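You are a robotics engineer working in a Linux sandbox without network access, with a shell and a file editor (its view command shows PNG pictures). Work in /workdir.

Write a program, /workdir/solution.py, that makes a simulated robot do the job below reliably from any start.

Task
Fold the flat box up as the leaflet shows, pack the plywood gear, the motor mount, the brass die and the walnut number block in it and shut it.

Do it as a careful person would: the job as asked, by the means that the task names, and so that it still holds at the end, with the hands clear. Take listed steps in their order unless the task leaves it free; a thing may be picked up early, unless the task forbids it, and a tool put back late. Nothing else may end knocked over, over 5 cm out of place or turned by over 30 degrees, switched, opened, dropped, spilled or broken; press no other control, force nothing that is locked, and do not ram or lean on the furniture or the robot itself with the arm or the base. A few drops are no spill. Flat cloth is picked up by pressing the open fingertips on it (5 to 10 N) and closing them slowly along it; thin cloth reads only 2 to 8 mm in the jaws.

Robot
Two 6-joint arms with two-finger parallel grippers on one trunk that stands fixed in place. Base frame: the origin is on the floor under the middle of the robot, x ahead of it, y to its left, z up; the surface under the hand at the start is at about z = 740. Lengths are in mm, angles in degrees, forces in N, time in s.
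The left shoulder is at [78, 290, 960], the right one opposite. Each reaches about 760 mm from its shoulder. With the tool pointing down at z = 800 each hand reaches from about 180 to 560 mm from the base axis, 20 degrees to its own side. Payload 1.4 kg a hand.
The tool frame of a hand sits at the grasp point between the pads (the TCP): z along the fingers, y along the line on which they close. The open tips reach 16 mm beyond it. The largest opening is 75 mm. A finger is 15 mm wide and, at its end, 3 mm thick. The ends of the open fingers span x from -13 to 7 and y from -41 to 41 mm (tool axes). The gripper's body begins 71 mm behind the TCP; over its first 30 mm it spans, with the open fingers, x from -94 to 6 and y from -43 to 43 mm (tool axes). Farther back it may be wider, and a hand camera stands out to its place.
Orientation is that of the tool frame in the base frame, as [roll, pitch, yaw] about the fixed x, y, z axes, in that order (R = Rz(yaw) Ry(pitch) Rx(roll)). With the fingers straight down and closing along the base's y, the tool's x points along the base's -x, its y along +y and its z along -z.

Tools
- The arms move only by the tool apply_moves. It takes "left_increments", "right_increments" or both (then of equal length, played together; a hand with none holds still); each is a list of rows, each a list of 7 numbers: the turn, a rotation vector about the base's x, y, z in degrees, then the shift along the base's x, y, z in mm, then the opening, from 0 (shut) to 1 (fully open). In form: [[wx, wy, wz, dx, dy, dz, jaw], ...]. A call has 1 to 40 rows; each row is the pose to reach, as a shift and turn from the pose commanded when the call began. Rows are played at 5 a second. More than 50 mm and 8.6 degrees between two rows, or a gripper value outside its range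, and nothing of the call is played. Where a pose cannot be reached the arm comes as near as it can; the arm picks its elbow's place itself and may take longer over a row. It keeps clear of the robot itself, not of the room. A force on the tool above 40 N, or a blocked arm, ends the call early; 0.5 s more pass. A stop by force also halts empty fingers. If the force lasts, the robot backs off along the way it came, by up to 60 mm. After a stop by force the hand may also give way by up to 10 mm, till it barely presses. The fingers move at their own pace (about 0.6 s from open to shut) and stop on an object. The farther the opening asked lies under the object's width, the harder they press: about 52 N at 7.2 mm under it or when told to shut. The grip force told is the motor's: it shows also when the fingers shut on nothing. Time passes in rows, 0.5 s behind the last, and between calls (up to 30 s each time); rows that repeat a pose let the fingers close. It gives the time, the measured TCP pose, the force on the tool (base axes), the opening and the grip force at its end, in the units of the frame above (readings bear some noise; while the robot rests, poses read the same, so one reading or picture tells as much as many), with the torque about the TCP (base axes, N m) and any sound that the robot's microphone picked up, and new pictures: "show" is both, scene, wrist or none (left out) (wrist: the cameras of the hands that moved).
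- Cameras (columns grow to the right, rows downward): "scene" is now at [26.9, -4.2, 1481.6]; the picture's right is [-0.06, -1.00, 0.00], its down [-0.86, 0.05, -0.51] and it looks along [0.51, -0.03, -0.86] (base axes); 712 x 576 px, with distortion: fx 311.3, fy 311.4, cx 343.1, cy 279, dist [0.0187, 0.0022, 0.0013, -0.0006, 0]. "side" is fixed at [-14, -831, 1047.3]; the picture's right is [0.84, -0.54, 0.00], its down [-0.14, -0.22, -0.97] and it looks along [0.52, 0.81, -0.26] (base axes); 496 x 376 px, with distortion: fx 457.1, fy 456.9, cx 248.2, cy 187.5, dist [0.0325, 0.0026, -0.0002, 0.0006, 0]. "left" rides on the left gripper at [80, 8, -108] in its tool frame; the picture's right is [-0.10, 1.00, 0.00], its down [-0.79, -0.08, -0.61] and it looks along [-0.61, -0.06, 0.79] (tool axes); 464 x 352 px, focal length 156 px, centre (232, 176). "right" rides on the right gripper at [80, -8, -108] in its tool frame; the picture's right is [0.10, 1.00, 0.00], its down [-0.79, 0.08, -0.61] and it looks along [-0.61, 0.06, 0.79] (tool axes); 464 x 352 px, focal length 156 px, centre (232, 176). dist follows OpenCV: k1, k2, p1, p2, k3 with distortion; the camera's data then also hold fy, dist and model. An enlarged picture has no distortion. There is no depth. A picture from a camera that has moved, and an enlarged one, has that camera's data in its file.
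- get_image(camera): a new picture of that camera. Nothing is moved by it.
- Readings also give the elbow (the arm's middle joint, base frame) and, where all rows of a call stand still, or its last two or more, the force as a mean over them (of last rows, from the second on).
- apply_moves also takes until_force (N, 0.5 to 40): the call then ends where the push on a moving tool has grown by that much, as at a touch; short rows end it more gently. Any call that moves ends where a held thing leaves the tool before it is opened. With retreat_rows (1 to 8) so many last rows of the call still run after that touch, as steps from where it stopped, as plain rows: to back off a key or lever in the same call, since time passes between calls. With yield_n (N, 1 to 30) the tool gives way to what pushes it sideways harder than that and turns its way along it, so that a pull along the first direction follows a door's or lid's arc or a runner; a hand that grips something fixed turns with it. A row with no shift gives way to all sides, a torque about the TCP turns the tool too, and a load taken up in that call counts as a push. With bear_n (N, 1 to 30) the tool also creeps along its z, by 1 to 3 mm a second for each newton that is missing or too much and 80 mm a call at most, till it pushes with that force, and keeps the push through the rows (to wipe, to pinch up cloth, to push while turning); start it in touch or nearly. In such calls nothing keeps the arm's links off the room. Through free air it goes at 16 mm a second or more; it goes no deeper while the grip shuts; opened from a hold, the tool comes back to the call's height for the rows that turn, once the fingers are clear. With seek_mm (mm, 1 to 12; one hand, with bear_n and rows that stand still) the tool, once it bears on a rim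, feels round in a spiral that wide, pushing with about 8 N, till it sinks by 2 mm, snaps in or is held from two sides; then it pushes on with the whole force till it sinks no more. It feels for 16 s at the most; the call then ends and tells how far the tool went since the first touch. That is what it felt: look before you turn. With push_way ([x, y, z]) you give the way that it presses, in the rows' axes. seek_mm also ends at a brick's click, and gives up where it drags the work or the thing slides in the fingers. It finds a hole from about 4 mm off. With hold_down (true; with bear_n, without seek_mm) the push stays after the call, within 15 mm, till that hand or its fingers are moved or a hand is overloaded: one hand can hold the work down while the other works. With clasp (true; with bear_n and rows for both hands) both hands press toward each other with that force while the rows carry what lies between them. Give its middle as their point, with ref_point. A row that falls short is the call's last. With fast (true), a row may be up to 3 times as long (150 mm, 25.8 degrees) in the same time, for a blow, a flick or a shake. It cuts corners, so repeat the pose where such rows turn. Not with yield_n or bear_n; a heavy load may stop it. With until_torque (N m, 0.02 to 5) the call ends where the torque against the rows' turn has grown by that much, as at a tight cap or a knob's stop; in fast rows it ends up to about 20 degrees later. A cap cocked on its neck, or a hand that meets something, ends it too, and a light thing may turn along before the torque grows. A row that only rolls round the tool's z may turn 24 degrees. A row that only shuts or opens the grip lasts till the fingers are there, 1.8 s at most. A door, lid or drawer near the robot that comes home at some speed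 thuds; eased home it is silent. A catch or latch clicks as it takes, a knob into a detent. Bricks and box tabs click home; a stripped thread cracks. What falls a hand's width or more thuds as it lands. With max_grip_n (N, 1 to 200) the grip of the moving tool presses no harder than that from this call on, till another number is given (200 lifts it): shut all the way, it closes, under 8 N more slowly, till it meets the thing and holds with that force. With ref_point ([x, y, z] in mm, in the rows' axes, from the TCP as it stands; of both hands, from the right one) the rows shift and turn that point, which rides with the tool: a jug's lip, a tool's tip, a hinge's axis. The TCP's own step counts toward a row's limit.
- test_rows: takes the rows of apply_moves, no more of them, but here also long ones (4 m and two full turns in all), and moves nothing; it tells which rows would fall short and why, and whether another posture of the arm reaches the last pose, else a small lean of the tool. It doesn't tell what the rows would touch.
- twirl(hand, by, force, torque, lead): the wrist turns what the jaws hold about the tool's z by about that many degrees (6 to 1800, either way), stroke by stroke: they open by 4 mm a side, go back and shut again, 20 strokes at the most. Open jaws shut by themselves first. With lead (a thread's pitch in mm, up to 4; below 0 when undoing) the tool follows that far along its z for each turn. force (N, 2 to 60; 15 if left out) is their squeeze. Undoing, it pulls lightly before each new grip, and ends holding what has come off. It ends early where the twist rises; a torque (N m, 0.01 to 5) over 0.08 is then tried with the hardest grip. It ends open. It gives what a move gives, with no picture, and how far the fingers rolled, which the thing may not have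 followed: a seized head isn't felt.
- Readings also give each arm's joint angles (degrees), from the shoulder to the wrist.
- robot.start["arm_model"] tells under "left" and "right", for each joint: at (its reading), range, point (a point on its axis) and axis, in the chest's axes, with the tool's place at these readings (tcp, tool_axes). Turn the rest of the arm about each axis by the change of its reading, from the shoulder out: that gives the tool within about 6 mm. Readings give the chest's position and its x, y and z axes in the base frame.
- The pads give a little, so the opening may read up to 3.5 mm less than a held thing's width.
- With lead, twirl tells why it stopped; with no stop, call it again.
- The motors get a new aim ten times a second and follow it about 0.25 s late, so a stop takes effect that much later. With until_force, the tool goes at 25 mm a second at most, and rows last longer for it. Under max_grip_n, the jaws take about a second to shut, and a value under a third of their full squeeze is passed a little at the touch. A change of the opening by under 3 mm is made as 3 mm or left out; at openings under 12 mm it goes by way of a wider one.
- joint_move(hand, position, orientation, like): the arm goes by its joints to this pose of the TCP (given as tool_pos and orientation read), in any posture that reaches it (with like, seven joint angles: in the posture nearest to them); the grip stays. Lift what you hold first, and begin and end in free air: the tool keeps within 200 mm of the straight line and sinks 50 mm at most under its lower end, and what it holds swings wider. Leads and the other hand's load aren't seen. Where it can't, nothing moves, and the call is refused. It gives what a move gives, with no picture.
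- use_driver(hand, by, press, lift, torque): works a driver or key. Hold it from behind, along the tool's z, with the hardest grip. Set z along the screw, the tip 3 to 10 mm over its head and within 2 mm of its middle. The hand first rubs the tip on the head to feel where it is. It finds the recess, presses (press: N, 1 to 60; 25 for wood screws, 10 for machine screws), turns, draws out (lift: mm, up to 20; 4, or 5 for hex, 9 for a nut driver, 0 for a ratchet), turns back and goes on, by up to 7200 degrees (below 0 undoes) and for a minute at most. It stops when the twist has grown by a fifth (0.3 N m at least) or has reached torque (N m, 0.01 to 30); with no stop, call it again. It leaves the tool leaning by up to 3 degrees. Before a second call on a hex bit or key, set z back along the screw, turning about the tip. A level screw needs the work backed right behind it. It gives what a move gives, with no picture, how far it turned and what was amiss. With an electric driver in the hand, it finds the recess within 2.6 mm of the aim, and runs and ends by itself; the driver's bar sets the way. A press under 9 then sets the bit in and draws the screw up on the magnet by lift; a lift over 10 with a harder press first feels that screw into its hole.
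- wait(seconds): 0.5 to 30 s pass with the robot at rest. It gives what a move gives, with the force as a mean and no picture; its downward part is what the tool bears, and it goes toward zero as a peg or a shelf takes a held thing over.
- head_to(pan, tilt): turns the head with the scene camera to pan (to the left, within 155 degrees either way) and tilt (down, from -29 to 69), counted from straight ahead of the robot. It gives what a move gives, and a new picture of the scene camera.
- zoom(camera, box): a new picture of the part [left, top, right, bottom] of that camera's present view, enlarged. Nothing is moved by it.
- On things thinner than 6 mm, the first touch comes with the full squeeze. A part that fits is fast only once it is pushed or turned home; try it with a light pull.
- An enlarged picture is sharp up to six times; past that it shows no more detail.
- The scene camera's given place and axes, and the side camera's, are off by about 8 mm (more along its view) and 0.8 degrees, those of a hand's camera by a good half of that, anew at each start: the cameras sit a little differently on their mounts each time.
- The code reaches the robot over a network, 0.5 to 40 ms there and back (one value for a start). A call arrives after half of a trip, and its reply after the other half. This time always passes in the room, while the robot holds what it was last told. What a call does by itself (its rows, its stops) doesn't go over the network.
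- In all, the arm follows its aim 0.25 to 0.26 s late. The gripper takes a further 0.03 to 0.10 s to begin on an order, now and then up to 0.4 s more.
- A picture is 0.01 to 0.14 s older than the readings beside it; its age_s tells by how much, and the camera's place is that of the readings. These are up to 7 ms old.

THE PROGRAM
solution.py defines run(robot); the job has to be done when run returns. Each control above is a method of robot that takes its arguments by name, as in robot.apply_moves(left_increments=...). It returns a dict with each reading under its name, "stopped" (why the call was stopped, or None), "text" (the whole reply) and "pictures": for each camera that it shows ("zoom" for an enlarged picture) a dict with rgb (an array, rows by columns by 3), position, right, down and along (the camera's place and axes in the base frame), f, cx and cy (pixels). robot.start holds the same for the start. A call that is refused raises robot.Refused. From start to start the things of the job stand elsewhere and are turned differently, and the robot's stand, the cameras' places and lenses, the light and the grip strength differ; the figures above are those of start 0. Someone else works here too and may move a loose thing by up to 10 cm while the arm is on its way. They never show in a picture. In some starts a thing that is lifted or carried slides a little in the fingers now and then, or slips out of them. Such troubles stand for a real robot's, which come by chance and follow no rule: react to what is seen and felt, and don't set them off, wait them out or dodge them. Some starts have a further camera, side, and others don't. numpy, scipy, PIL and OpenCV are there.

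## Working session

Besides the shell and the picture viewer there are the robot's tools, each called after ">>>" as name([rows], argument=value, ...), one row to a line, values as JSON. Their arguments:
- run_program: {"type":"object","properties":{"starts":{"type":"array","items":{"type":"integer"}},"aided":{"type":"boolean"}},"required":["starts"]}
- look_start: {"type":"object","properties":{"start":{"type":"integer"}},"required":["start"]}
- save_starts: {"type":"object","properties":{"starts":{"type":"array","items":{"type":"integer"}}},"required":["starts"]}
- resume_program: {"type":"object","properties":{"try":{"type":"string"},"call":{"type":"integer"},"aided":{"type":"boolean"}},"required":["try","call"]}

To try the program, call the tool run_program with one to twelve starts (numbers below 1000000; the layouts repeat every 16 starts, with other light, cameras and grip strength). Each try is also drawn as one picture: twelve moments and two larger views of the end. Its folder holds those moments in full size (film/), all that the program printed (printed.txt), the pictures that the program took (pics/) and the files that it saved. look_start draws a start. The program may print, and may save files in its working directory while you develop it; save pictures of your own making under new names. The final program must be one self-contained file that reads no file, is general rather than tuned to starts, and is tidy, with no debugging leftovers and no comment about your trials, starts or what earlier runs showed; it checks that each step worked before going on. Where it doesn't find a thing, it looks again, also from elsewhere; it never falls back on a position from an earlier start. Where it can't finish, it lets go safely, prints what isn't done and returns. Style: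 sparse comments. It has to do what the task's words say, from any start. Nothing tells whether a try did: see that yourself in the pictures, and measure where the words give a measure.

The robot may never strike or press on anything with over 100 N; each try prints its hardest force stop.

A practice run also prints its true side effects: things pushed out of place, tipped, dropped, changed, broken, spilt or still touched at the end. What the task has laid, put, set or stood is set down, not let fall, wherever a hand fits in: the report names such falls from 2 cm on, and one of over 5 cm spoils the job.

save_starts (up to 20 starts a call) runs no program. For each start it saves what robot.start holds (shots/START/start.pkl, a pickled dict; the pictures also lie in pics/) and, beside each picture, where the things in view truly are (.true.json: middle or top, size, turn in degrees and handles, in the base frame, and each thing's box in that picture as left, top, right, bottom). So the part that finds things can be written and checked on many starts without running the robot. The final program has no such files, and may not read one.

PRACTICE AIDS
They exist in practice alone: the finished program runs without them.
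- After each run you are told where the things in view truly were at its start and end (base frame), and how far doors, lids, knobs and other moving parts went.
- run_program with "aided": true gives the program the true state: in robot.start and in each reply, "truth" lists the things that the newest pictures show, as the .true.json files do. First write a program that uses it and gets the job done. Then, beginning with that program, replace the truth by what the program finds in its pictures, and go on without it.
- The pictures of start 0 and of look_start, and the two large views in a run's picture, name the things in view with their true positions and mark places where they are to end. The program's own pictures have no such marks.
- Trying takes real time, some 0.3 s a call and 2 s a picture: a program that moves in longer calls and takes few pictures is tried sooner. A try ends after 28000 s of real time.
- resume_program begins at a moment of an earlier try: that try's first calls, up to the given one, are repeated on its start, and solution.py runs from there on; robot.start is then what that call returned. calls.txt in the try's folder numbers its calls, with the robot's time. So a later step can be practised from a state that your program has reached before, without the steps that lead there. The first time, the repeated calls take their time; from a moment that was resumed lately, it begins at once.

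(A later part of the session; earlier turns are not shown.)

```bash
cd /workdir/dev; cat fold.py dev.py hooks.py e7.py e8.py
```

```text
FLAP_LENGTH = {'side+': 50.5, 'side-': 50.5, 'wing+': 42.6, 'wing-': 42.6, 'flap': 42.3, 'inner': 49.5}
FLAP_SPAN = {'side+': (-55, 55), 'side-': (-55, 55), 'wing+': (-250, -198), 'wing-': (198, 250), 'flap': (-50, 50),
             'inner': (-44, 44), 'front': (-16, 16)}


def crease_frame(angles, name):
    """In the box's frame: x along the crease, y outward over the flat panel, z up from its parent."""
    parent, point, out, _ = PANELS[name]
    return panel_poses(np.eye(4), angles)[parent] @ pose(np.c_[np.cross(vec(*out, 0), UP), vec(*out, 0), UP], (*point, 0))


def sprung(angle):
    """Where a crease comes to rest after being bent that far."""
    return max(0.55 * (angle - 9), 0)


def rim(name, angle):
    return (rx(angle) @ vec(0, FLAP_LENGTH[name], -CARD / 2))[1:] - (0, CARD / 2)


def fork_stroke(angles, name, rows, changes, touched):
    """The jaws work across a crease. Rows: the inner fingertip's place and height, the hand's inward roll,
    the opening and the downward push."""
    inner, z, roll, opening, press = np.array(rows, float).T[:5]
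    along, flip, pitch = np.array([(along, flip, pitch) for along in np.linspace(*FLAP_SPAN[name], 5) for flip in (0, 180)
                                   for pitch in (-24, -12, 0, 12, 24)], float).T[..., None]
    R = turns(0, roll) @ turns(1, pitch) @ turns(2, flip) @ DOWN
    zero = np.zeros(R.shape[:2])
    pin = np.stack([along + zero, inner + zero, CARD / 2 + z + 2.5 * np.maximum(np.sin(np.radians(roll)), 0) + zero], -1)
    middle = np.stack([zero, opening / 2 + zero, 5.5 * np.abs(np.sin(np.radians(pitch))) + zero], -1)
    T = crease_frame(angles, name) @ tip_poses(R, pin + (turns(0, roll) @ middle[..., None])[..., 0])
    cost = np.abs(pitch[:, 0]) / 3 + np.abs(along[:, 0] - np.mean(FLAP_SPAN[name])) / 40
    return Stroke(T, opening, shapes_of(angles, changes), press, touched, cost)


def flap_stroke(angles, name, rows):
    """A fork stroke whose rows end with the flap's angle."""
    if name == 'inner':
        return fork_stroke(angles, name, [(y - 4, *rest) for y, *rest in rows], [{'top': 0, name: row[-1]} for row in rows],
                           ('front', 'top', name))
    return fork_stroke(angles, name, rows, [{name: row[-1]} for row in rows], (name, PANELS[name][0]))


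def landing(pin, wide, roll, press, angle, high):
    return ([(pin, z, roll, wide, 0, angle) for z in (max(high + 20, 42), 7, 3, 0)]
            + [(pin, 0, roll, wide, press * k, angle) for k in (0.5, 1)])


def raised(angles, name):
    return angles[name] + (angles['top'] if name == 'inner' else 0)


def prise_stroke(angles, name, most=46):
    """One finger pins the card at the crease, the other grips the flap's edge, and the hand rolls it up."""
    start = raised(angles, name)
    edge = rim(name, start) + (4 * (name == 'inner'), 0)
    rows = landing(-8, edge[0] + 12, -3.2, 18, start, edge[1])
    wide = edge[0] + 3
    for roll in np.r_[-3.4, -3.4, -1.5, -1.5, np.linspace(2, most, int(most / 6.5) + 1), [most] * 4]:
        rows.append((-4, 0, roll, wide, 18, start + 1.06 * (roll + 3.4)))
    rest = sprung(rows[-1][-1])
    loose = min(FLAP_LENGTH[name] + 22, 75)
    rows += [(-4, 0, most, loose - 6, 14, rest), (-4, 0, most - 6, loose, 6, rest), (-7, 8, most - 12, loose, 0, rest),
             (-8, 26, most / 2, loose, 0, rest), (-8, rim(name, rest)[1] + 26, most / 3, loose, 0, rest)]
    return flap_stroke({**angles, 'top': 0} if name == 'inner' else angles, name, rows)


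def bend_stroke(angles, name, most=34):
    """The jaws close on a raised flap and bend it inward as far as it goes."""
    start = raised(angles, name)
    edge = rim(name, start)
    rows = landing(-20, edge[0] + 27, -3, 16, start, edge[1])
    for angle in np.linspace(start, 90 + most, 11):
        roll = np.interp(angle, (start + 15, 90 + most), (-3, most))
        rows.append((-18, 0, roll, (rx(-roll) @ vec(0, *(rim(name, angle) + (18, 0))))[1] - 2, 16, angle))
    rows += [(-11, 0, most, 9, 8, angle), (-3.5, 0, most, 0, 5, angle), (-3.5, 0, most, 0, 5, angle)]
    rows += [(-3.5, 0, most * 0.75, 22, 8, 105), (-5, 0, most * 0.4, 30, 6, 85), (-12, 8, 6, 34, 0, 85), (-15, 68, 6, 34, 0, 85)]
    return flap_stroke(angles, name, rows)


def carry_stroke(angles, name, roll):
    """The jaws take a standing wall; the four middle rows ride with the box."""
    start, held = angles[name], 90 + roll
    y, z = 24 * np.cos(np.radians(held)), 24 * np.sin(np.radians(held))
    top = rim(name, start)[0]
    wide = abs(top - y) + 36
    apart = (min(y, top) - 18, wide)
    rows = [(apart[0], 74, roll, wide, 0, start), (apart[0], z - wide / 2 * np.sin(np.radians(roll)), roll, wide, 0, start)]
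    rows += [(y, z, roll, 0, 0, held)] * 5
    return flap_stroke(angles, name, rows + rows[1::-1])


def on_inner_wall(front, fold, distance):
    top = np.interp(fold, (0, 80, 120, 180), (0, 13, 30, 75))
    return sum(length * rx(angle)[1:, 1] for length, angle in ((51, front), (7, front + top), (distance, front + fold)))


def lift_rows(f, g):
    """The jaws take the inner wall and draw the front wall part of the way up by it.
    Rows: the inner fingertip's place and height, the hand's roll, the opening, the wall's angle and that of its inner part."""
    y, z = on_inner_wall(f, 75 - f, 18)
    wide = min(on_inner_wall(f, g, 48)[0] - y + 24, 60)
    rows = [(y - 14 + rise / 4, z + 3 + rise, -15, wide, f, g) for rise in (60, 0)]
    for a in (f, f, 18, 36, 54, 74, 74, 50, 36):
        roll = 0.42 * a - 15
        rows.append((*on_inner_wall(a, 90 + roll - a, 18), roll, 0, a, 90 + roll - a))
    y, z = rows[-1][:2]
    return rows + [(y - 12, z, 0, 40, 32, g), (y - 12, z + 52, -10, 40, 32, g)]


def roll_rows(f, g):
    """One fingertip folds the inner wall over the ears and draws the front wall up; then the jaws pinch the two together."""
    rows = []
    for front, fold, roll, opening in ((f, g, -25, 40), ((f + 60) / 2, g + 10, -25, 45), (60, 66, -25, 52), (70, 80, -22, 54),
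                                       (76, 95, -20, 54), (80, 108, -20, 50), (83, 122, -18, 44), (85, 136, -15, 36),
                                       (87, 150, -10, 28), (88, 165, -5, 18), (90, 180, 0, 0)):
        slope = front + fold
        tip = on_inner_wall(front, fold, np.interp(fold, (55, 90), (30, 36)))
        tip = tip - np.interp(slope, (110, 170), (4, 1)) * rx(slope)[1:, 2] - (0, CARD / 2)
        rows.append((*tip, roll, opening, front, fold))
    y, z = rows[0][:2]
    return [(y + 12 + rise / 3, z + rise, -25, 40, f, g) for rise in (60, 30, 0)] + rows + [(-19, z, 0, 31, 90, 180) for z in (20, 80)]


def wall_stroke(angles, rows):
    changes = [{'front': f, 'top': g / 2, 'inner': g / 2, 'front_ear+': 90, 'front_ear-': 90} for *_, f, g in rows]
    return fork_stroke(angles, 'front', [(*row[:4], 0) for row in rows], changes, ('front', 'top', 'inner', 'front_ear+', 'front_ear-'))


def against(panel, name, spot, R, sign):
    """Poses of the shut fingers as they touch a panel with their tips over a spot, pushing along its normal
    times sign; and where on the panel they touch."""
    local = np.swapaxes(panel[..., :3, :3], -1, -2) @ R
    points = SHUT_FINGERS @ np.swapaxes(local, -1, -2)
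    low, high = PANEL_BOUNDS[name]
    flat = points[..., :2] + spot[..., None, :]
    depth = np.where(((flat > low[:2] - 1) & (flat < high[:2] + 1)).all(-1), sign * points[..., 2], -9)
    share = np.exp(depth - depth.max(-1, keepdims=True))
    tip = np.concatenate([np.broadcast_to(spot, depth.shape[:-1] + (2,)), -sign * (depth.max(-1, keepdims=True) + CARD / 2)], -1)
    return panel @ tip_poses(local, tip), (flat * share[..., None]).sum(-2) / share.sum(-1)[..., None]


def hover(T, height=78):
    return lifted(T, np.maximum(height - T[..., 2, 3] - 16 * T[..., 2, 2], 30)[..., None] * UP)


def sweep_stroke(angles, name, spots, changes, back, badness, follow=(0,), tilt=50):
    """The shut fingers push a panel from behind through these changes of the angles, and leave it as it springs back."""
    shapes = shapes_of(angles, [changes[0]] * 2 + changes + [back] * 3)
    panel, rng = shapes[name], np.random.default_rng(1)
    R = leanings(tilt, 1000)[0]
    spot, share = np.array(spots, float)[rng.integers(len(spots), size=len(R))], rng.choice(follow, len(R))
    turned = np.cumsum([vec(0, 0, 0)] + [rotvec(b[:3, :3] @ a[:3, :3].T) for a, b in zip(panel, panel[1:])], 0)
    turned -= turned[2:-3].mean(0)
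    along = Rotation.from_rotvec(np.radians(share[:, None, None] * turned).reshape(-1, 3)).as_matrix()
    T, touch = against(panel, name, spot[:, None], along.reshape(len(R), -1, 3, 3) @ R[:, None], 1)
    for i, off in ((0, 8), (1, 8), (-2, 6), (-1, 6)):
        T[:, i] = lifted(T[:, i], -off * panel[i, :3, 2])
    T[:, 0], T[:, -1] = hover(T[:, 0], 90), hover(T[:, -1], 90)
    cost = badness(touch[:, 2:-3]) + 6 * (1 + R[:, 2, 2])
    return Stroke(T[cost < 20], 0, shapes, 0, (name,), cost[cost < 20])


def hold_stroke(work, low, high, name='base', press=18):
    """The shut fingers pin a panel that lies on the table, clear of the box all through the work."""
    panel = work.shapes[name][0]
    R = leanings(45, 900, 2)[0]
    T = against(panel, name, np.random.default_rng(3).uniform(low, high, (len(R), 2)), R, -1)[0]
    picks = np.linspace(0, len(work.opening) - 1, 4).astype(int)
    T = np.stack([hover(T, 90), lifted(T, 6 * UP)] + [T] * len(picks), 1)
    shapes = {key: states[np.r_[0, 0, picks]] for key, states in work.shapes.items()}
    return Stroke(T, 0, shapes, [0, 0, 0] + [press] * (len(picks) - 1), (name,), 10 * (1 + R[:, 2, 2]))


def ear_strokes(angles, name):
    """An ear is pushed low and far from its crease, or its side wall gives way first."""
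    e, s = (1 if 'front' in name else -1), (1 if name[-1] == '+' else -1)
    spots = [(e * u, s * v) for u in (120, 126) for v in (98, 106, 114)]
    steps = np.linspace(angles[name], 142, int((142 - angles[name]) / 14) + 2)
    wall = PANELS[name][0]
    upright = np.interp(steps, (0, 70), (angles[wall], min(angles[wall] + 7, 91)))

    def badness(touch):
        lever, height = np.abs(touch[..., 0]) - 78.5, np.abs(touch[..., 1]) - 86.5
        lean = ((0.45 * steps + 5) * np.cos(np.radians(steps)) * height / lever).max(1)
        return np.maximum(lean - 8, 0) ** 2 / 8 + np.maximum(38 - lever.min(1), 0) / 2

    work = sweep_stroke(angles, name, spots, [{name: a, wall: b} for a, b in zip(steps, upright)], {name: 76}, badness, (0, 0.25, 0.5), 40)
    return work, hold_stroke(work, (-65, -65), (65, 65))


def wall_strokes(angles, rows):
    work = wall_stroke(angles, rows(angles['front'], raised(angles, 'inner')))
    return work, hold_stroke(work, (-45, -30), (-10, 30), press=22)


class Folder(Mover):
    mishaps = 0
    chance = np.random.default_rng(5)

    def look(self, side):
        pass

    def reach(self, way):
        """Brings the hand to a way's first pose and gives the way's poses as the box is seen from there."""
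        self.make_room(way)
        self.go(way)
        self.look(way.side)
        return self.belief.box() @ way.T

    def best(self, *strokes):
        """The best way of any of these strokes, the earlier ones preferred; after a mishap, one of the next best."""
        ways = [(way.score - 3 * i, way) for i, stroke in enumerate(strokes) for way in self.room.ways(stroke, self.belief.box())]
        if not ways:
            raise Trouble('no hand can reach')
        return max(ways, key=lambda item: item[0] + self.mishaps * self.chance.uniform(0, 4))[1]

    def withdraw(self):
        """Lets go and lifts whichever hand is down at the work."""
        for side, arm in self.arms.items():
            T = arm.tool()
            if apply(T, TIP)[2] < TABLE_Z + 85:
                arm.load = np.zeros(6)
                opening = min(arm.width + 14, 75) if arm.width > 1 else 0
                self.play({side: [T] * 3}, {side: opening / 75})
                self.follow(side, [lifted(T, -15 * T[:3, 2]), hover(lifted(T, -25 * T[:3, 2]), FLOOR_Z + 95)])

    def attempt(self, action, *arguments):
        try:
            action(*arguments)
            self.mishaps = 0
        except Stopped:
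            self.mishaps += 1
            self.withdraw()
            self.look('left')

    def prise(self, name):
        angles = self.belief.angles()
        way = self.best(*[prise_stroke(angles, name, most) for most in (46, 40)])
        side, T, opening, pushes = way.side, self.reach(way), way.opening, way.pushes * (0.85 if self.mishaps else 1)
        self.follow(side, T[:6], opening[:6], pushes[:6], max_grip_n=200)
        self.play({side: T[6:-5]}, {side: (opening[6] - 14) / 75}, {side: pushes[6:-5]}, max_grip_n=16)
        held = self.arms[side].width > opening[6] - 11 and self.reply[side + '_grip_force'] > 3
        tell(self, side, name, 'prised %s' % held, side)
        self.follow(side, T[-5:], opening[-5:], pushes[-5:], max_grip_n=200)
        self.look(side)

    def bend(self, name, hold=6, most=52):
        way = self.best(*[bend_stroke(self.belief.angles(), name, roll) for roll in (most, most - 3)])
        side, T, opening, pushes = way.side, self.reach(way), way.opening, way.pushes
        self.follow(side, T[:-4], opening[:-4], pushes[:-4])
        tell(self, side, name, 'bent', side)
        self.robot.wait(seconds=hold)
        self.follow(side, T[-4:], opening[-4:], pushes[-4:])
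        self.look(side)

    def carry_ways(self, goal):
        box, angles = self.belief.box(), self.belief.angles()
        path = np.array([blend(box, goal, t) for t in (0, 0, 0, 0.25, 0.5, 0.75, 1, 1, 1)])
        strokes = [carry_stroke(angles, name, roll) for name in ('side+', 'side-') if angles[name] > 55 for roll in (-10, 5)]
        return sorted((way for stroke in strokes for way in self.room.ways(stroke, path)), key=lambda way: -way.score)

    def carry(self, goal):
        way = self.carry_ways(goal)[0]
        side, T = way.side, self.reach(way)
        self.follow(side, T[[0, 1, 2, 2, 2]], way.opening[[0, 1, 2, 2, 2]])
        box = self.belief.box()
        self.play({side: [B @ way.T[2] for B in line(box, goal, 12, 3) + [goal]]})
        self.follow(side, goal @ way.T[[7, 7, 8]], way.opening[7])
        self.belief.x[62:65] = *goal[:2, 3], np.degrees(np.arctan2(goal[1, 0], goal[0, 0]))
        self.belief.loosen(4, 2)
        self.look(side)

    def pin(self, work, hold):
        best = self.room.pair(work, hold, self.belief.box())
        if not best:
            raise Trouble('no way to hold and fold')
        _, way, holder = best
        self.follow(holder.side, self.reach(holder)[:4], 0, holder.pushes[:4])
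        self.go(way)
        self.look(way.side)
        return way, holder

    def unpin(self, holder):
        T = self.arms[holder.side].aimed()
        self.follow(holder.side, [T, hover(T, FLOOR_Z + 90)], 0)

    def fold_ear(self, name):
        way, holder = self.pin(*ear_strokes(self.belief.angles(), name))
        T = self.belief.box() @ way.T
        self.follow(way.side, T[:-3], 0)
        self.robot.wait(seconds=3)
        peek(self, 'ear')
        self.follow(way.side, T[-3:], 0)
        self.unpin(holder)
        self.look(way.side)

    def lift_front(self):
        way, holder = self.pin(*wall_strokes(self.belief.angles(), lift_rows))
        side, T = way.side, self.belief.box() @ way.T
        self.follow(side, T[:9], way.opening[:9], mm=9)
        tell(self, side, 'front', 'lifted', side); log(self.robot.state())
        self.robot.wait(seconds=2)
        self.follow(side, T[9:], way.opening[9:])
        self.unpin(holder)
        self.look(side)
def leaflet_block(a,b):
    a,b=vec(*a,740),vec(*b,740); e=unit(b-a); o=np.cross(UP,e)
    return pose(np.c_[e,o,UP]@rx(63),(a+b)/2),vec(-210,0,-60),vec(210,297,0)
def tang(rig,n): return {SHORT.get(k[9:]):t.get('now') for k,t in rig.robot.truth.items()}.get(n)
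class Cheat(Packer):
    def look(self,side,tag=''):
        self.robot.get_image(camera='scene')
        for n in CREASES:
            a=tang(self,n)
            if a is not None: self.belief.expect(n,a,0.01)
        b=self.robot.truth['flat box']
        self.belief.x[62:65]=self.off+vec(*b['centre'][:2],b['yaw']-90)
        for n,t in self.robot.fresh.items():
            if n in PARTS and n in self.room.blocks:
                T=pose(rz(t['yaw']),vec(*t['centre'])-PARTS[n]*UP/2+(*self.off[:2],0))
                if strides(T,self.part_pose(n),1.5,3)>1: log('      ',n,t['centre'],t['yaw'],t.get('tilt'),t['size'])
                self.set_part(n,T)
        log('   look',self.robot.t,self.robot.state())
    def note(self,side,i,behind):
        arm=self.arms[side]; C=self.belief.box()@crease_frame(self.belief.angles(),self.noting)
        w=arm.load
        T=inv(C)@arm.tool(); ab=sorted([apply(T,(0,s*arm.width/2,16)) for s in (-1,1)],key=lambda p:p[1])
        log(f'  {i} behind {behind:.0f} tips',ab[0][1:].round(),ab[1][1:].round(),'w',arm.width,'grip',self.reply[side+'_grip_force'],'push',(C[:3,:3].T@w[:3]).round(),(C[:3,:3].T@w[3:]*10).round())
        if i in self.snaps: snap(self,str(i),*self.snapat,cams=('side',))
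        else: peek(self,'',side)
def cheat(robot):
    rig=restore(robot); rig.__class__=Cheat
    if not hasattr(rig,'room'):
        rig.room=Room(); rig.room.blocks['leaflet']=leaflet_block((684,-188),(374,-490))
        rig.robot.get_image(camera='scene')
        for n,t in rig.robot.truth.items():
            if not n.startswith('flat'): rig.room.blocks[n]=(pose(rz(t['yaw']),t['centre']),-vec(*t['size'])/2,vec(*t['size'])/2)
        for a in rig.arms.values(): a.push=np.zeros(3)
        b=rig.robot.truth['flat box']; log(b, rig.belief['box'])
        rig.off=rig.belief['box']-vec(*b['centre'][:2],b['yaw']-90)
    for a in rig.arms.values(): a.__dict__.setdefault('load',np.zeros(6))
    return rig
def tell(rig,side,name,tag='',cam=None):
    arm=rig.arms[side]; C=rig.belief.box()@crease_frame(rig.belief.angles(),name)
    T=inv(C)@arm.tool(); ab=sorted([apply(T,(0,s*arm.width/2,16)) for s in (-1,1)],key=lambda p:p[1]); rep=rig.reply
    if cam: rig.robot.get_image(camera=cam)
    log('     ',tag,'tips',ab[0][1:],ab[1][1:],'grip',rep[side+'_grip_force'],'w',arm.width,'F',C[:3,:3].T@rep[side+'_contact_force'],'M',C[:3,:3].T@rep[side+'_wrist_torque']*10,tang(rig,name) if cam else '')
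def raise_flap(rig,name,hold=8):
    for i in range(6):
        if rig.belief[name]>31: break
        rig.prise(name)
    rig.bend(name,hold)


import pickle, os
from PIL import Image
np.set_printoptions(precision=1, suppress=True, linewidth=200)
_OUT = open('log.txt', 'w')
_T0 = time.time()
SHORT = {'right side': 'side+', 'left side': 'side-', 'right front ear': 'front_ear+', 'left front ear': 'front_ear-',
         'right back ear': 'back_ear+', 'left back ear': 'back_ear-', 'front wall': 'front', 'wall top': 'top',
         'inner wall': 'inner', 'back wall': 'back', 'lid': 'lid', 'lid flap': 'flap', 'right lid wing': 'wing+',
         'left lid wing': 'wing-'}


def log(*a):
    print(*a, file=_OUT, flush=True)


class Spy:
    def __init__(self, robot, calls=0):
        self._r, self.start, self.Refused, self.calls, self.t = robot, robot.start, robot.Refused, calls, 0
        self.truth = {}
        self.take(robot.start)

    def take(self, r):
        self.t = r.get('t') or self.t
        self.fresh = {t['name']: t for t in r.get('truth', [])}
        self.truth.update(self.fresh)
        for l in r['text'].split('\n'):
            if not l.startswith(('t:', 'left_', 'right_', 'chest', 'head', 'taken', 'stops so')) and 'joints allow' not in l and 'times;' not in l:
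                log('   >>', self.calls, l[:300])

    def __getattr__(self, name):
        def call(**k):
            self.calls += 1
            r = getattr(self._r, name)(**k)
            self.take(r)
            return r
        return call

    def state(self):
        b = self.fresh.get('flat box')
        s = f"box {b['centre'][0]:.0f},{b['centre'][1]:.0f},{b['centre'][2]:.0f} {b['yaw'] - 90:.0f} t{b['tilt']} " if b else ''
        return s + ' '.join(f"{SHORT[n[9:]]}={t['now']:.1f}" for n, t in sorted(self.fresh.items()) if n[9:] in SHORT and self.changed(n, t['now']))

    def changed(self, n, a):
        old = self.__dict__.setdefault('told', {})
        if abs(old.get(n, 0) - a) < 0.8: return False
        old[n] = a
        return True


def save(rig, tag):
    robot, rig.robot = rig.robot, None
    reply, rig.reply = rig.reply, None
    pickle.dump(_state(rig), open(f'state_{robot.calls}.pkl', 'wb'))
    rig.robot, rig.reply = robot, reply
    log(f'== {tag}: call {robot.calls} t {robot.t} wall {time.time() - _T0:.0f}')


def _state(o):
    if type(o).__name__ in globals() and hasattr(o, '__dict__') and type(o).__module__ == Spy.__module__:
        return ('obj', type(o).__name__, id(o), {k: _state(v) for k, v in o.__dict__.items()})
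    if isinstance(o, dict):
        return {k: _state(v) for k, v in o.items()}
    return o


def _unstate(o, seen):
    if isinstance(o, tuple) and len(o) == 4 and isinstance(o[0], str) and o[0] == 'obj':
        if o[2] not in seen:
            seen[o[2]] = object.__new__(globals()[o[1]])
            seen[o[2]].__dict__.update({k: _unstate(v, seen) for k, v in o[3].items()})
        return seen[o[2]]
    if isinstance(o, dict):
        return {k: _unstate(v, seen) for k, v in o.items()}
    return o


def restore(robot):
    import base64, zlib
    rig = _unstate(pickle.loads(zlib.decompress(base64.b64decode(SAVED))), {})
    rig.robot, rig.reply = Spy(robot, SAVED_CALL), robot.start
    return rig


_SHOTS = [0]


def snap(rig, tag, point=(0, 0, 30), half=170, cams=('side', 'scene')):
    """Development close-ups of a point given in the box's frame."""
    X = apply(rig.belief.box(), point)
    for cam in cams:
        if cam in SIGN:
            p = rig.robot.get_image(camera=cam)['pictures'][cam]
        else:
            if cam not in rig.robot.start['pictures']:
                rig.robot.start['pictures'][cam] = rig.robot.get_image(camera=cam)['pictures'][cam]
            v = View(rig.robot.start['pictures'][cam])
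            c = v.project(X); h = half * v.f[0] / apply(inv(v.T), X)[2]; k = v.size[1] / v.size[0]
            box = [max(0, c[0] - h), max(0, c[1] - h * k), min(v.size[0], c[0] + h), min(v.size[1], c[1] + h * k)]
            p = rig.robot.zoom(camera=cam, box=[int(b) for b in box])['pictures']['zoom']
        im = cv2.resize(p['rgb'], (464, 360), interpolation=cv2.INTER_AREA)
        im = np.clip(im * (125.0 / im.mean()), 0, 255).astype(np.uint8)
        cv2.putText(im, tag, (4, 18), 0, 0.6, (255, 255, 0), 2)
        _SHOTS[0] += 1
        Image.fromarray(im).save(f'snap_{_SHOTS[0]:03d}.jpg', quality=90)
        log(f'   [{_SHOTS[0]}] {tag} {cam}:', rig.robot.state())


_DATA = []


def where(rig, side, tag=''):
    arm = rig.arms[side]; B = inv(rig.belief.box())
    _DATA.append((side, arm.q, arm.lag(), rig.reply[side + '_contact_force'], rig.reply[side + '_wrist_torque']))
    pickle.dump(_DATA, open('data.pkl', 'wb'))
    T, A = B @ arm.tool(), B @ arm.aimed()
    log(f'   {tag} {side} tip {apply(T, (0, 0, 16))} aim {apply(A, (0, 0, 16))} rot {rotvec(T[:3, :3] @ A[:3, :3].T)} lag {arm.lag()} '
        f'F {B[:3, :3] @ rig.reply[side + "_contact_force"]} w {arm.width}')


def peek(rig, tag='', cam='scene'):
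    rig.robot.get_image(camera=cam)
    log('   *', tag, rig.robot.state())
def run(robot):
    rig=cheat(robot); rig.look('right')
    way,holder=rig.pin(*wall_strokes(rig.belief.angles(),roll_rows))
    T=rig.belief.box()@way.T; s=way.side; log(s,way.score,holder.T[2][:3,3],rotvec(way.T[-1][:3,:3]@DOWN))
    rig.noting='front'; rig.snaps=(12,13); rig.snapat=((90,0,35),110)
    rig.follow(s,T[:3],way.opening[:3])
    for i in range(3,len(T)-2):
        b=rig.force(s,T[i],way.opening[i],limit=20); rig.note(s,i,b); log('       holder',rig.reply[holder.side+'_contact_force'])
        if b>25: break
    save(rig,'pinched')
    arm=rig.arms[s]
    for f in (0,8,16,24):
        arm.load[:3]=0; rig.play({s:[T[-3]]*2},{s:0},{s:-f*UP}); rig.note(s,13,f)
    rig.relax(s)
    rig.follow(s,T[-2:],way.opening[-2:])
    rig.unpin(holder); rig.look(s)
    snap(rig,'end',*rig.snapat,cams=('side',s))
    save(rig,'front')
def run(robot):
    rig=cheat(robot); rig.look('right')
    while rig.belief['inner']+rig.belief['top']<36: rig.attempt(rig.prise,'inner')
    save(rig,'prised')
    for name in ('front_ear+','front_ear-','back_ear-','back_ear+'): rig.fold_ear(name)
    save(rig,'ears')
    rig.lift_front(); save(rig,'lifted')
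    front(rig)
def front(rig):
    way,holder=rig.pin(*wall_strokes(rig.belief.angles(),roll_rows))
    T=rig.belief.box()@way.T; s=way.side; log(s,way.score,holder.T[2][:3,3],rotvec(way.T[-1][:3,:3]@DOWN))
    rig.noting='front'; rig.snaps=(6,7,8,9,10,11,12,13); rig.snapat=((90,0,35),110)
    rig.follow(s,T[:3],way.opening[:3])
    for i in range(3,len(T)-2):
        b=rig.force(s,T[i],way.opening[i],limit=20); rig.note(s,i,b)
        if b>25: break
    rig.relax(s)
    rig.follow(s,T[-2:],way.opening[-2:])
    rig.unpin(holder); rig.look(s)
    snap(rig,'end',*rig.snapat,cams=('side',s))
    save(rig,'front')
```

```bash
cd /workdir/dev; cat model.py vision.py belief.py pack.py see.py olib.py
```

```text
TABLE_Z = 740.0
CARD = 2.8
FLOOR_Z = TABLE_Z + CARD / 2


def mirrored(half):
    return half + [(u, -v) for u, v in half[::-1]]


def make_panels():
    """name: (parent, point on the crease, outward direction, outline), on the flat blank."""
    panels = {
        'base': (None, None, None, mirrored([(81.5, 86.5), (-81.5, 86.5)])),
        'front': ('base', (81.5, 0), (1, 0), mirrored([(132.5, 87.7), (88, 87.7), (81.5, 86.5)])),
        'top': ('front', (132.5, 0), (1, 0), mirrored([(139.5, 83.4), (132.5, 83.4)])),
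        'inner': ('top', (139.5, 0), (1, 0), mirrored(
            [(187.7, 30), (190.8, 32), (190.8, 63), (187.7, 65), (187.7, 80.5), (139.5, 83.2)])),
        'back': ('base', (-81.5, 0), (-1, 0), mirrored([(-81.5, 86.3), (-132.7, 86.3)])),
        'lid': ('back', (-132.7, 0), (-1, 0), mirrored([(-132.7, 82.5), (-285.7, 82.5)])),
        'flap': ('lid', (-285.7, 0), (-1, 0), mirrored([(-285.7, 77), (-328, 65.7)])),
    }
    ear = [(78.5, 89.6), (137, 89.6), (137, 125.3), (117, 135.2), (78.5, 135.2)]
    wing = [(-139, 82.4), (-140.5, 90), (-146, 100), (-157, 109.5), (-171, 118.3), (-185.3, 125),
            (-261.7, 125), (-278.5, 82.4)]
    for s, tag in ((1, '+'), (-1, '-')):
        panels['side' + tag] = ('base', (0, 86.5 * s), (0, s), [
            (78.5, 86.5 * s), (78.5, 137 * s), (-78.5, 137 * s), (-78.5, 86.5 * s)])
        for e, name in ((1, 'front_ear'), (-1, 'back_ear')):
            panels[name + tag] = ('side' + tag, (78.5 * e, 0), (e, 0), [(u * e, v * s) for u, v in ear])
        panels['wing' + tag] = ('lid', (0, 82.4 * s), (0, s), [(u, v * s) for u, v in wing])
    return panels


PANELS = make_panels()


def hinge(name, angle):
    _, point, out, _ = PANELS[name]
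    p = vec(*point, 0)
    R = rot(np.cross(vec(*out, 0), UP) * angle)
    return pose(R, p - R @ p)


def panel_poses(box, angles):
    poses = {'base': box}
    for name, (parent, *_) in PANELS.items():
        if parent:
            poses[name] = poses[parent] @ hinge(name, angles[name]) if angles.get(name) else poses[parent]
    return poses


def box_pose(x, y, heading):
    return pose(rz(heading), (x, y, FLOOR_Z))


def outline(name, z=0.0):
    flat = np.array(PANELS[name][3], float)
    return np.c_[flat, np.full(len(flat), z)]


def outline_samples(step=6.0):
    """Points along every panel's rim, with the rim's direction."""
    samples = {}
    for name in PANELS:
        corners, points, along = outline(name), [], []
        for a, b in zip(corners, np.roll(corners, -1, 0)):
            n = int(np.linalg.norm(b - a) / step)
            points += [a + (b - a) * (i + 0.5) / n for i in range(n)]
            along += [unit(b - a)] * n
        samples[name] = np.array(points), np.array(along)
    return samples


RIMS = outline_samples()


CARD_TINT, TABLE_TINT = 0.47, -0.31


def log_tint(rgb):
    return np.log((rgb[..., 0] + 3) / (rgb[..., 2] + 3))


def white_point(picture, grey_pixels):
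    """The camera's colour cast, from the robot's grey and the peaks of card and table."""
    rgb = cv2.blur(picture['rgb'].astype(np.float32), (5, 5))
    tint = log_tint(rgb)[rgb.mean(2) > 45]
    grey = np.median(log_tint(rgb[grey_pixels])) - 0.02
    tries = grey + np.linspace(-0.13, 0.13, 27)
    near = lambda value: np.exp(-0.5 * ((tint[::7] - value) / 0.04) ** 2).sum() + 20
    return tries[np.argmax([near(w + CARD_TINT) * near(w + TABLE_TINT) for w in tries])]


class View:
    def __init__(self, picture, white=0.0):
        self.rgb = picture['rgb'].astype(np.float32)
        axes = np.array([picture['right'], picture['down'], picture['along']], float).T
        self.told = pose(Rotation.from_matrix(axes).as_matrix(), picture['position'])
        self.T = self.told
        self.f = vec(picture['f'], picture.get('fy', picture['f']))
        self.c = vec(picture['cx'], picture['cy']) - 0.5
        self.dist = picture.get('dist')
        self.size = self.rgb.shape[1::-1]
        soft = cv2.GaussianBlur(self.rgb, (0, 0), 0.7)
        soft[..., 0] *= np.exp(-white / 2)
        soft[..., 2] *= np.exp(white / 2)
        self.soft = soft
        self.tint = log_tint(soft)
        self.green = np.log((soft[..., 1] + 3) ** 2 / (soft[..., 0] + 3) / (soft[..., 2] + 3)) / 2
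        self.light = soft.mean(2)
        self.warm = soft[..., 0] - soft[..., 2]

    def pixels(self, local):
        xy = local[..., :2] / np.maximum(local[..., 2:], 1.0)
        if self.dist is not None:
            k1, k2, p1, p2 = self.dist[:4]
            x, y = xy[..., 0], xy[..., 1]
            r2 = np.minimum(x * x + y * y, 4.0)
            gain = 1 + k1 * r2 + k2 * r2 * r2
            xy = np.stack([x * gain + 2 * p1 * x * y + p2 * (r2 + 2 * x * x),
                           y * gain + p1 * (r2 + 2 * y * y) + 2 * p2 * x * y], -1)
        return xy * self.f + self.c

    def project(self, points, T=None):
        return self.pixels(apply(inv(self.T if T is None else T), points))

    def inside(self, px, margin=2):
        return ((px >= margin) & (px <= np.array(self.size) - 1 - margin)).all(-1)

    def sample(self, image, px):
        px = np.atleast_3d(px.astype(np.float32)) if px.ndim == 3 else px.astype(np.float32)[None]
        return cv2.remap(image, px[..., 0], px[..., 1], cv2.INTER_LINEAR)

    def fill(self, mask, corners, value, scale=1):
        local, kept = apply(inv(self.T), corners), []
        for a, b in zip(local, np.roll(local, -1, 0)):
            if a[2] > 15:
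                kept.append(a)
            if (a[2] > 15) != (b[2] > 15):
                kept.append(a + (b - a) * (15 - a[2]) / (b[2] - a[2]))
        if len(kept) > 2:
            px = (self.pixels(np.array(kept)) + 0.5) * scale - 0.5
            cv2.fillPoly(mask, [np.int32(np.round(px * 16))], value, shift=4)

    def silhouette(self, poses, scale=3):
        mask = np.zeros((self.size[1] * scale, self.size[0] * scale), np.uint8)
        for name, T in poses.items():
            for z in (-CARD / 2, 0, CARD / 2):
                self.fill(mask, apply(T, outline(name, z)), 1, scale)
        return mask


def match_rims(view, poses, reach, names=None):
    """Pairs points on the box's outline with the nearest card-to-table edge across it."""
    mask = view.silhouette(poses)
    covered = lambda px: view.sample(mask, (px + 0.5) * 3 - 0.5)[0] > 0
    steps = np.arange(-reach - 3, reach + 3.01, 0.5)
    found = {}
    for name, (points, along) in RIMS.items():
        if names and name not in names:
            continue
        T = inv(view.T) @ poses[name]
        px = view.pixels(apply(T, points))
        tangent = view.pixels(apply(T, points + along)) - px
        normal = tangent[:, ::-1] * (1, -1) / (np.linalg.norm(tangent, axis=1)[:, None] + 1e-9)
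        rise = ((view.pixels(apply(T, points + UP * CARD / 2)) - px) * normal).sum(1)
        gap = (np.abs(rise) + 1.0)[:, None]
        ahead, behind = covered(px + normal * gap), covered(px - normal * gap)
        sign = np.where(ahead, -1.0, 1.0)
        rim = points + UP * CARD / 2 * np.sign(rise * sign)[:, None]
        normal = normal * sign[:, None]
        px = view.pixels(apply(T, rim))
        keep = (ahead != behind) & view.inside(px, 4) & (apply(T, rim)[:, 2] > 40)
        keep &= ~covered(px + normal * 3.5) & covered(px - normal * 3)
        if not keep.any():
            continue
        rim, px, normal = rim[keep], px[keep], normal[keep]
        line = px[:, None] + normal[:, None] * steps[:, None]
        warm, tint = view.sample(view.warm, line), view.sample(view.tint, line)
        drop = warm[:, 4:-8] - warm[:, 8:-4]
        valid = (tint[:, :-12] > CARD_TINT - 0.2) & (tint[:, 12:] < TABLE_TINT + 0.22)
        valid &= view.inside(line[:, :-12], 0) & view.inside(line[:, 12:], 0)
        score = drop * valid / (1 + (steps[6:-6] / reach) ** 2)
        best = score.argmax(1)
        rows = np.flatnonzero(score.max(1) > 4)
        if not len(rows):
            continue
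        window = best[rows, None] + np.arange(1, 12)
        fall = np.maximum(warm[rows[:, None], window - 1] - warm[rows[:, None], window + 1], 0) ** 2
        shift = (fall * steps[window]).sum(1) / (fall.sum(1) + 1e-9)
        found[name] = rim[rows], normal[rows], px[rows] + normal[rows] * shift[:, None]
    return found


def rim_errors(view, T, poses, found):
    back = inv(T)
    errors = [((view.pixels(apply(back @ poses[name], rim)) - seen) * normal).sum(1)
              for name, (rim, normal, seen) in found.items()]
    return np.concatenate(errors) if errors else np.zeros(0)


def robust_step(errors, x, spread, scale, rounds=3):
    """Gauss-Newton with Cauchy weights and a normal prior round zero."""
    weigh = 0.3 / scale ** 2
    for _ in range(rounds):
        e = errors(x)
        J = np.array([(errors(x + d) - e) / d.sum() for d in np.diag(np.full(len(x), 0.01))]).T
        step = np.zeros(len(x))
        for _ in range(4):
            w = weigh / (1 + ((e + J @ step) / scale) ** 2) ** 2
            H = J.T @ (J * w[:, None]) + np.diag(spread ** -2.0)
            step = -np.linalg.solve(H, J.T @ (w * e) + x / spread ** 2)
        x = x + step
    return x, H


def fit_rims(views, state, spread, reaches=(14, 8, 4, 3), names=None):
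    """Fits state(x) -> (panel poses, camera poses) to the pictures. Gives x, its information and the count of good points."""
    x = np.zeros(len(spread))

    def errors(x):
        poses, cameras = state(x)
        return np.concatenate([rim_errors(v, T, poses, f) for v, T, f in zip(views, cameras, found)])

    for reach in reaches:
        poses, cameras = state(x)
        for view, T in zip(views, cameras):
            view.T = T
        found = [match_rims(view, poses, reach, names) for view in views]
        x, H = robust_step(errors, x, np.asarray(spread, float), max(reach / 2.5, 0.8), 2)
    for view, T, f in zip(views, state(x)[1], found):
        view.T, view.found = T, f
    return x, H, int((np.abs(errors(x)) < 1).sum())


def nudge(x):
    return pose(rot(x[3:6]), x[:3])


def find_blank(view):
    """The flat blank's place and heading in a wide view, and how well it fits."""
    cell = 5.0
    xs, ys = np.arange(-350, 1150, cell), np.arange(-950, 950, cell)
    px = view.project(np.stack(np.meshgrid(xs, ys, [TABLE_Z + CARD], indexing='ij'), -1)[:, :, 0])
    tint, green = view.sample(view.tint, px), view.sample(view.green, px)
    card = (np.abs(tint - CARD_TINT - 0.03) < 0.17) & (green > -0.02)
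    votes = (card * 1.0 - (tint < TABLE_TINT + 0.14)) * view.inside(px) - 0.15 * ~card
    best = (-np.inf,)
    for heading in range(-180, 180, 3):
        shape = np.zeros((161, 161), np.uint8)
        for name in PANELS:
            corners = outline(name) @ rz(heading).T / cell + 80
            cv2.fillPoly(shape, [np.int32(corners[:, 1::-1] * 16)], 1, shift=4)
        template = 2.0 * shape - cv2.dilate(shape, np.ones((11, 11), np.uint8))
        score = cv2.matchTemplate(votes.astype(np.float32), template.astype(np.float32), cv2.TM_CCORR)
        i, j = np.unravel_index(score.argmax(), score.shape)
        best = max(best, (score[i, j] / shape.sum(), xs[i + 80], ys[j + 80], heading))
    return vec(*best[1:]), best[0]


def grey_pixels(name, picture):
    if name != 'scene':
        return np.s_[-32:-2, 200:270]
    view = View(picture)
    px = view.project(np.stack(np.meshgrid(np.linspace(-40, 140, 12), np.linspace(-400, 400, 40), [850.0]), -1).reshape(-1, 3))
    px = px[view.inside(px)].astype(int)
    return px[:, 1], px[:, 0]


CREASES = [name for name in PANELS if name != 'base']
OTHER = {'left': 'right', 'right': 'left'}
CAMERA_IN_TOOL = {'left': pose(rz(95.6) @ rx(-37.8), (80, 8, -108)),
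                  'right': pose(rz(84.4) @ rx(-37.8), (80, -8, -108))}
# Joint zeros, camera mount, sag per N m, arm mount, play in the gears.
ARM_SPREAD = np.r_[[2.0] * 6, [3.0] * 3, [0.4] * 3, 0.1, 0.15, 0.6, 1.0, [3.0] * 3, [0.5] * 3, [0.12] * 6]
ARM_MEAN = np.r_[np.zeros(12), 0.08, 0.08, 0.7, 1.0, np.zeros(6), [0.08] * 6]


def joint_loads(side, q):
    """Gravity's torque on each joint, roughly, less that of an ordinary posture."""
    shoulder, elbow, pitch, wrist, T = chain(side, q)
    Z = rz(SIGN[side] * q[0])
    across, bend = Z[:, 1], SIGN[side] * (Z @ ry(q[1] + q[2] + q[3]))[:, 0]
    masses = vec(1.2, 1.0, 0.45, 0.4, 0.65) * 0.00981
    centres = np.array([(shoulder + elbow) / 2, (elbow + pitch) / 2, (pitch + wrist) / 2, wrist,
                        wrist + 56 * T[:3, 2]])

    def torque(point, axis, first):
        arm = masses[first:] @ (centres[first:] - point)
        return arm[0] * axis[1] - arm[1] * axis[0]

    return vec(0, torque(shoulder, across, 0) - 8, torque(elbow, across, 1) - 5, torque(pitch, across, 2),
               torque(wrist, bend, 4), 0)


def true_tool(side, errors, q, lag=np.zeros(6)):
    sag = np.r_[0, errors[12:16], 0] * joint_loads(side, q)
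    q = q + errors[:6] + sag + errors[22:28] * np.tanh(3 * lag)
    root = pose(p=arm_root(side))
    return root @ nudge(errors[16:22]) @ inv(root) @ fk(side, q)


class Belief:
    """One Gaussian over the errors of arms and cameras, the box's place and its creases."""
    parts = {'left': slice(0, 28), 'right': slice(28, 56), 'scene': slice(56, 62), 'box': slice(62, 65),
             'creases': slice(65, 65 + len(CREASES))}

    def __init__(self, box):
        self.x = np.r_[ARM_MEAN, ARM_MEAN, np.zeros(6), box, np.zeros(len(CREASES))]
        self.P = np.diag(np.r_[ARM_SPREAD, ARM_SPREAD, 5, 5, 9, 0.7, 0.7, 0.7, 30, 30, 5,
                               np.full(len(CREASES), 0.02)] ** 2)

    def __getitem__(self, name):
        if name in CREASES:
            return self.x[65 + CREASES.index(name)]
        return self.x[self.parts[name]]

    def box(self):
        return box_pose(*self['box'])

    def angles(self):
        return dict(zip(CREASES, self['creases']))

    def panels(self):
        return panel_poses(self.box(), self.angles())

    def spread(self, name):
        i = 65 + CREASES.index(name)
        return np.sqrt(self.P[i, i])

    def expect(self, name, angle, spread):
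        i = 65 + CREASES.index(name)
        self.x[i] = angle
        self.P[i, :] = self.P[:, i] = 0
        self.P[i, i] = spread ** 2

    def loosen(self, shift, turn):
        self.P[62:65, 62:65] += np.diag(vec(shift, shift, turn) ** 2)

    def camera(self, view, errors):
        if view.name == 'scene':
            return view.told @ nudge(errors)
        return true_tool(view.name, errors, view.q, view.lag) @ CAMERA_IN_TOOL[view.name] @ nudge(errors[6:12])

    def observe(self, view, reaches=(10, 6, 4, 3)):
        """Updates the belief with the box's outline in a picture. Gives the count of points that fit."""
        own = np.arange(len(self.x))[self.parts[view.name]]
        loose = [i for i in range(62, len(self.x)) if self.P[i, i] > 0.05 ** 2]
        n = len(self.x)
        jitter = vec(0.5, 0.5, 0.4, 0.1, 0.1, 0.1) * (0.3 if view.name == 'scene' else 1)
        prior = np.zeros((n + 6, n + 6))
        prior[:n, :n], prior[n:, n:] = np.linalg.inv(self.P), np.diag(jitter ** -2)
        x0 = np.r_[self.x, np.zeros(6)]
        x = x0.copy()
        poses_at = lambda x: panel_poses(box_pose(*x[62:65]), dict(zip(CREASES, x[65:n])))
        for reach in reaches:
            mount = self.camera(view, x[own])
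            view.T, poses = mount @ nudge(x[n:]), poses_at(x)
            found = match_rims(view, poses, reach)
            e = rim_errors(view, view.T, poses, found)
            J = np.zeros((len(e), n + 6))
            for k, d in enumerate(np.eye(6) * 0.01):
                J[:, n + k] = (rim_errors(view, view.T @ nudge(d), poses, found) - e) / 0.01
            for i, d in zip(own, np.eye(len(own)) * 0.01):
                D = inv(mount) @ self.camera(view, x[own] + d)
                J[:, i] = J[:, n:] @ np.r_[D[:3, 3], np.degrees([D[2, 1], D[0, 2], D[1, 0]])] / 0.01
            for i in loose:
                J[:, i] = (rim_errors(view, view.T, poses_at(x + np.eye(n + 6)[i] * 0.01), found) - e) / 0.01
            step = np.zeros(n + 6)
            for scale in np.geomspace(reach, max(reach / 3.5, 0.8), 6):
                w = 0.4 / max(reach / 3.5, 0.8) ** 2 / (1 + ((e + J @ step) / scale) ** 2) ** 2
                H = J.T @ (J * w[:, None]) + prior
                step = -np.linalg.solve(H, J.T @ (w * e) + prior @ (x - x0))
            x += step
        view.T, view.found = self.camera(view, x[own]) @ nudge(x[n:]), found
        view.surprise = (x - x0) @ prior @ (x - x0)
        self.x, self.P = x[:n], np.linalg.inv(H)[:n, :n]
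        return int((np.abs(e + J @ step) < 1).sum())


PARTS = {'plywood gear': vec(51, 51, 18), 'motor mount': vec(56, 40, 16), 'brass die': vec(34, 34, 16),
         'walnut number block': vec(58, 36, 18)}


def grasps(name):
    """Tool poses in the frame of a part's underside, with the width that the jaws meet."""
    size = PARTS[name]
    yaws = np.arange(0, 360, 15) if size[0] == size[1] else np.arange(0, 360, 90)
    yaw, pitch = (a.ravel() for a in np.meshgrid(yaws, (0, -12, 12, -24, 24, -35, 35, -45, 45)))
    T = lifted(tip_poses(turns(2, yaw) @ turns(1, pitch) @ DOWN, 0), np.outer(10 + 3 * np.abs(np.sin(np.radians(pitch))), UP))
    return T @ pose(p=(0, 0, 7)), np.where(yaw % 180 == 0, size[1], size[0]), np.abs(pitch) / 5


def transfer_strokes(angles, name, source, targets, cost=0.0):
    """Takes a part from one pose to any of some others, all in the box's frame."""
    G, widths, costs = grasps(name)
    strokes = []
    for width in set(widths):
        some = widths == width
        pick = np.broadcast_to(source @ G[some], (len(targets), some.sum(), 4, 4)).reshape(-1, 4, 4)
        place = lifted(targets[:, None] @ G[some], 0.5 * UP).reshape(-1, 4, 4)
        T = np.stack([hover(pick, 70), pick, pick, hover(pick, 70), hover(place, 85), hover(place, 30), place, place,
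                      hover(place, 30), hover(place, 85)], 1)
        wide, loose = min(width + 22, 75), width + 10
        strokes.append(Stroke(T, [wide] * 2 + [width] * 5 + [loose] * 3, shapes_of(angles, [{}]), 0, ('base',),
                              (np.reshape(cost, (-1, 1)) + costs[some] + width / 20 + np.zeros((len(targets), 1))).ravel()))
    return strokes


def drag_stroke(angles, source, shifts, press, touched=()):
    """The shut fingers press on a point and draw it along the table."""
    R = leanings(72, 1500, 4)[0]
    low = (SHUT_FINGERS[:8] @ np.swapaxes(R, -1, -2))[..., 2].min(1)
    T = tip_poses(R, source - low[:, None] * UP)
    shift = shifts[np.arange(len(T)) % len(shifts)]
    end = lifted(T, shift)
    T = np.stack([lifted(T, 45 * UP), lifted(T, 5 * UP), T, T, lifted(T, shift / 2), end, end, lifted(end, 45 * UP)], 1)
    return Stroke(T, 0, shapes_of(angles, [{}]), [0, 0, 0, press, press, press, 0, 0], touched, 5 * (1 + R[:, 2, 2]))


class Packer(Folder):
    def part_pose(self, name):
        return self.room.blocks[name][0]

    def set_part(self, name, T):
        self.room.blocks[name] = T, PARTS[name] * (-0.5, -0.5, 0), PARTS[name] * (0.5, 0.5, 1)

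    def transfer_ways(self, name, targets, cost=0.0):
        box = self.belief.box()
        strokes = transfer_strokes(self.belief.angles(), name, inv(box) @ self.part_pose(name), inv(box) @ targets, cost)
        return sorted((way for stroke in strokes for way in self.room.ways(stroke, box, touched=(name,))), key=lambda way: -way.score)

    def transfer(self, name, way, packing):
        side, box = way.side, self.belief.box()
        grasp = inv(self.part_pose(name)) @ box @ way.T[1]
        self.make_room(way)
        self.go(way)
        self.look(side)
        pick = self.part_pose(name) @ grasp
        self.follow(side, [lifted(pick, 25 * UP), pick, pick], way.opening[0])
        self.play({side: [pick] * 4}, {side: 0}, max_grip_n=200)
        log('grip', self.arms[side].width, way.opening[2])
        self.follow(side, hover(pick, FLOOR_Z + 70))
        self.room.blocks.pop(name)
        if not self.try_go(side, way.q[4], 0):
            raise Trouble('no way')
        self.look(side)
        log('grip', self.arms[side].width, way.opening[2])
        T = (self.belief.box() if packing else box) @ way.T
        self.follow(side, T[[5, 6, 6]])
        self.play({side: [T[7]] * 4}, {side: way.opening[7] / 75})
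        self.follow(side, T[8:])
        self.set_part(name, T[6] @ inv(grasp))
        self.look(side)

    def drag(self, name, shift):
        box = self.belief.box()
        top = apply(inv(box) @ self.part_pose(name), PARTS[name] * UP)
        stroke = drag_stroke(self.belief.angles(), top, np.array([shift]) @ box[:3, :3], 8)
        way = self.room.ways(stroke, box, touched=(name,))[0]
        self.make_room(way)
        self.go(way)
        log('drag', way.side, way.q[2], way.T[2][2, 2])
        self.follow(way.side, box @ way.T, 0, way.pushes, mm=10)
        self.look(way.side)
import sys,glob,os
from off import *
d=sorted(glob.glob('/workdir/runs/*'))[-1] if sys.argv[1]=='last' else glob.glob(f'/workdir/runs/{int(sys.argv[1]):03d}_*')[0]
f=sorted(glob.glob(d+'/snap_*.jpg'))
if len(sys.argv)>3: f=f[int(sys.argv[2])-1:int(sys.argv[3])]
elif len(sys.argv)>2: f=[f[int(i)-1] for i in sys.argv[2].split(',')]
else: print(d); print(open(d+'/log.txt').read())
if f: montage(f[:12],min(4,len(f)),'/tmp/a.png',1 if len(f)<=3 else 0.8)
else: Image.new('RGB',(8,8)).save('/tmp/a.png')
from lib import *
import os
os.chdir('/tmp')
exec(open('/workdir/dev/hooks.py').read()); exec(open('/workdir/dev/dev.py').read())
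def load(run,call):
    d=glob.glob(f'/workdir/runs/{run:03d}_*')[0]
    return _unstate(pickle.load(open(f'{d}/state_{call}.pkl','rb')),{})
def wrench(side,q,dq):
    J=np.zeros((6,6)); T=fk(side,q)
    for j in range(6):
        D=fk(side,q+np.eye(6)[j]*0.01); J[:3,j]=(D[:3,3]-T[:3,3])/1000/np.radians(0.01); J[3:,j]=rotvec(D[:3,:3]@T[:3,:3].T)/0.01
    return np.linalg.solve(J.T,STIFFNESS*dq)
```

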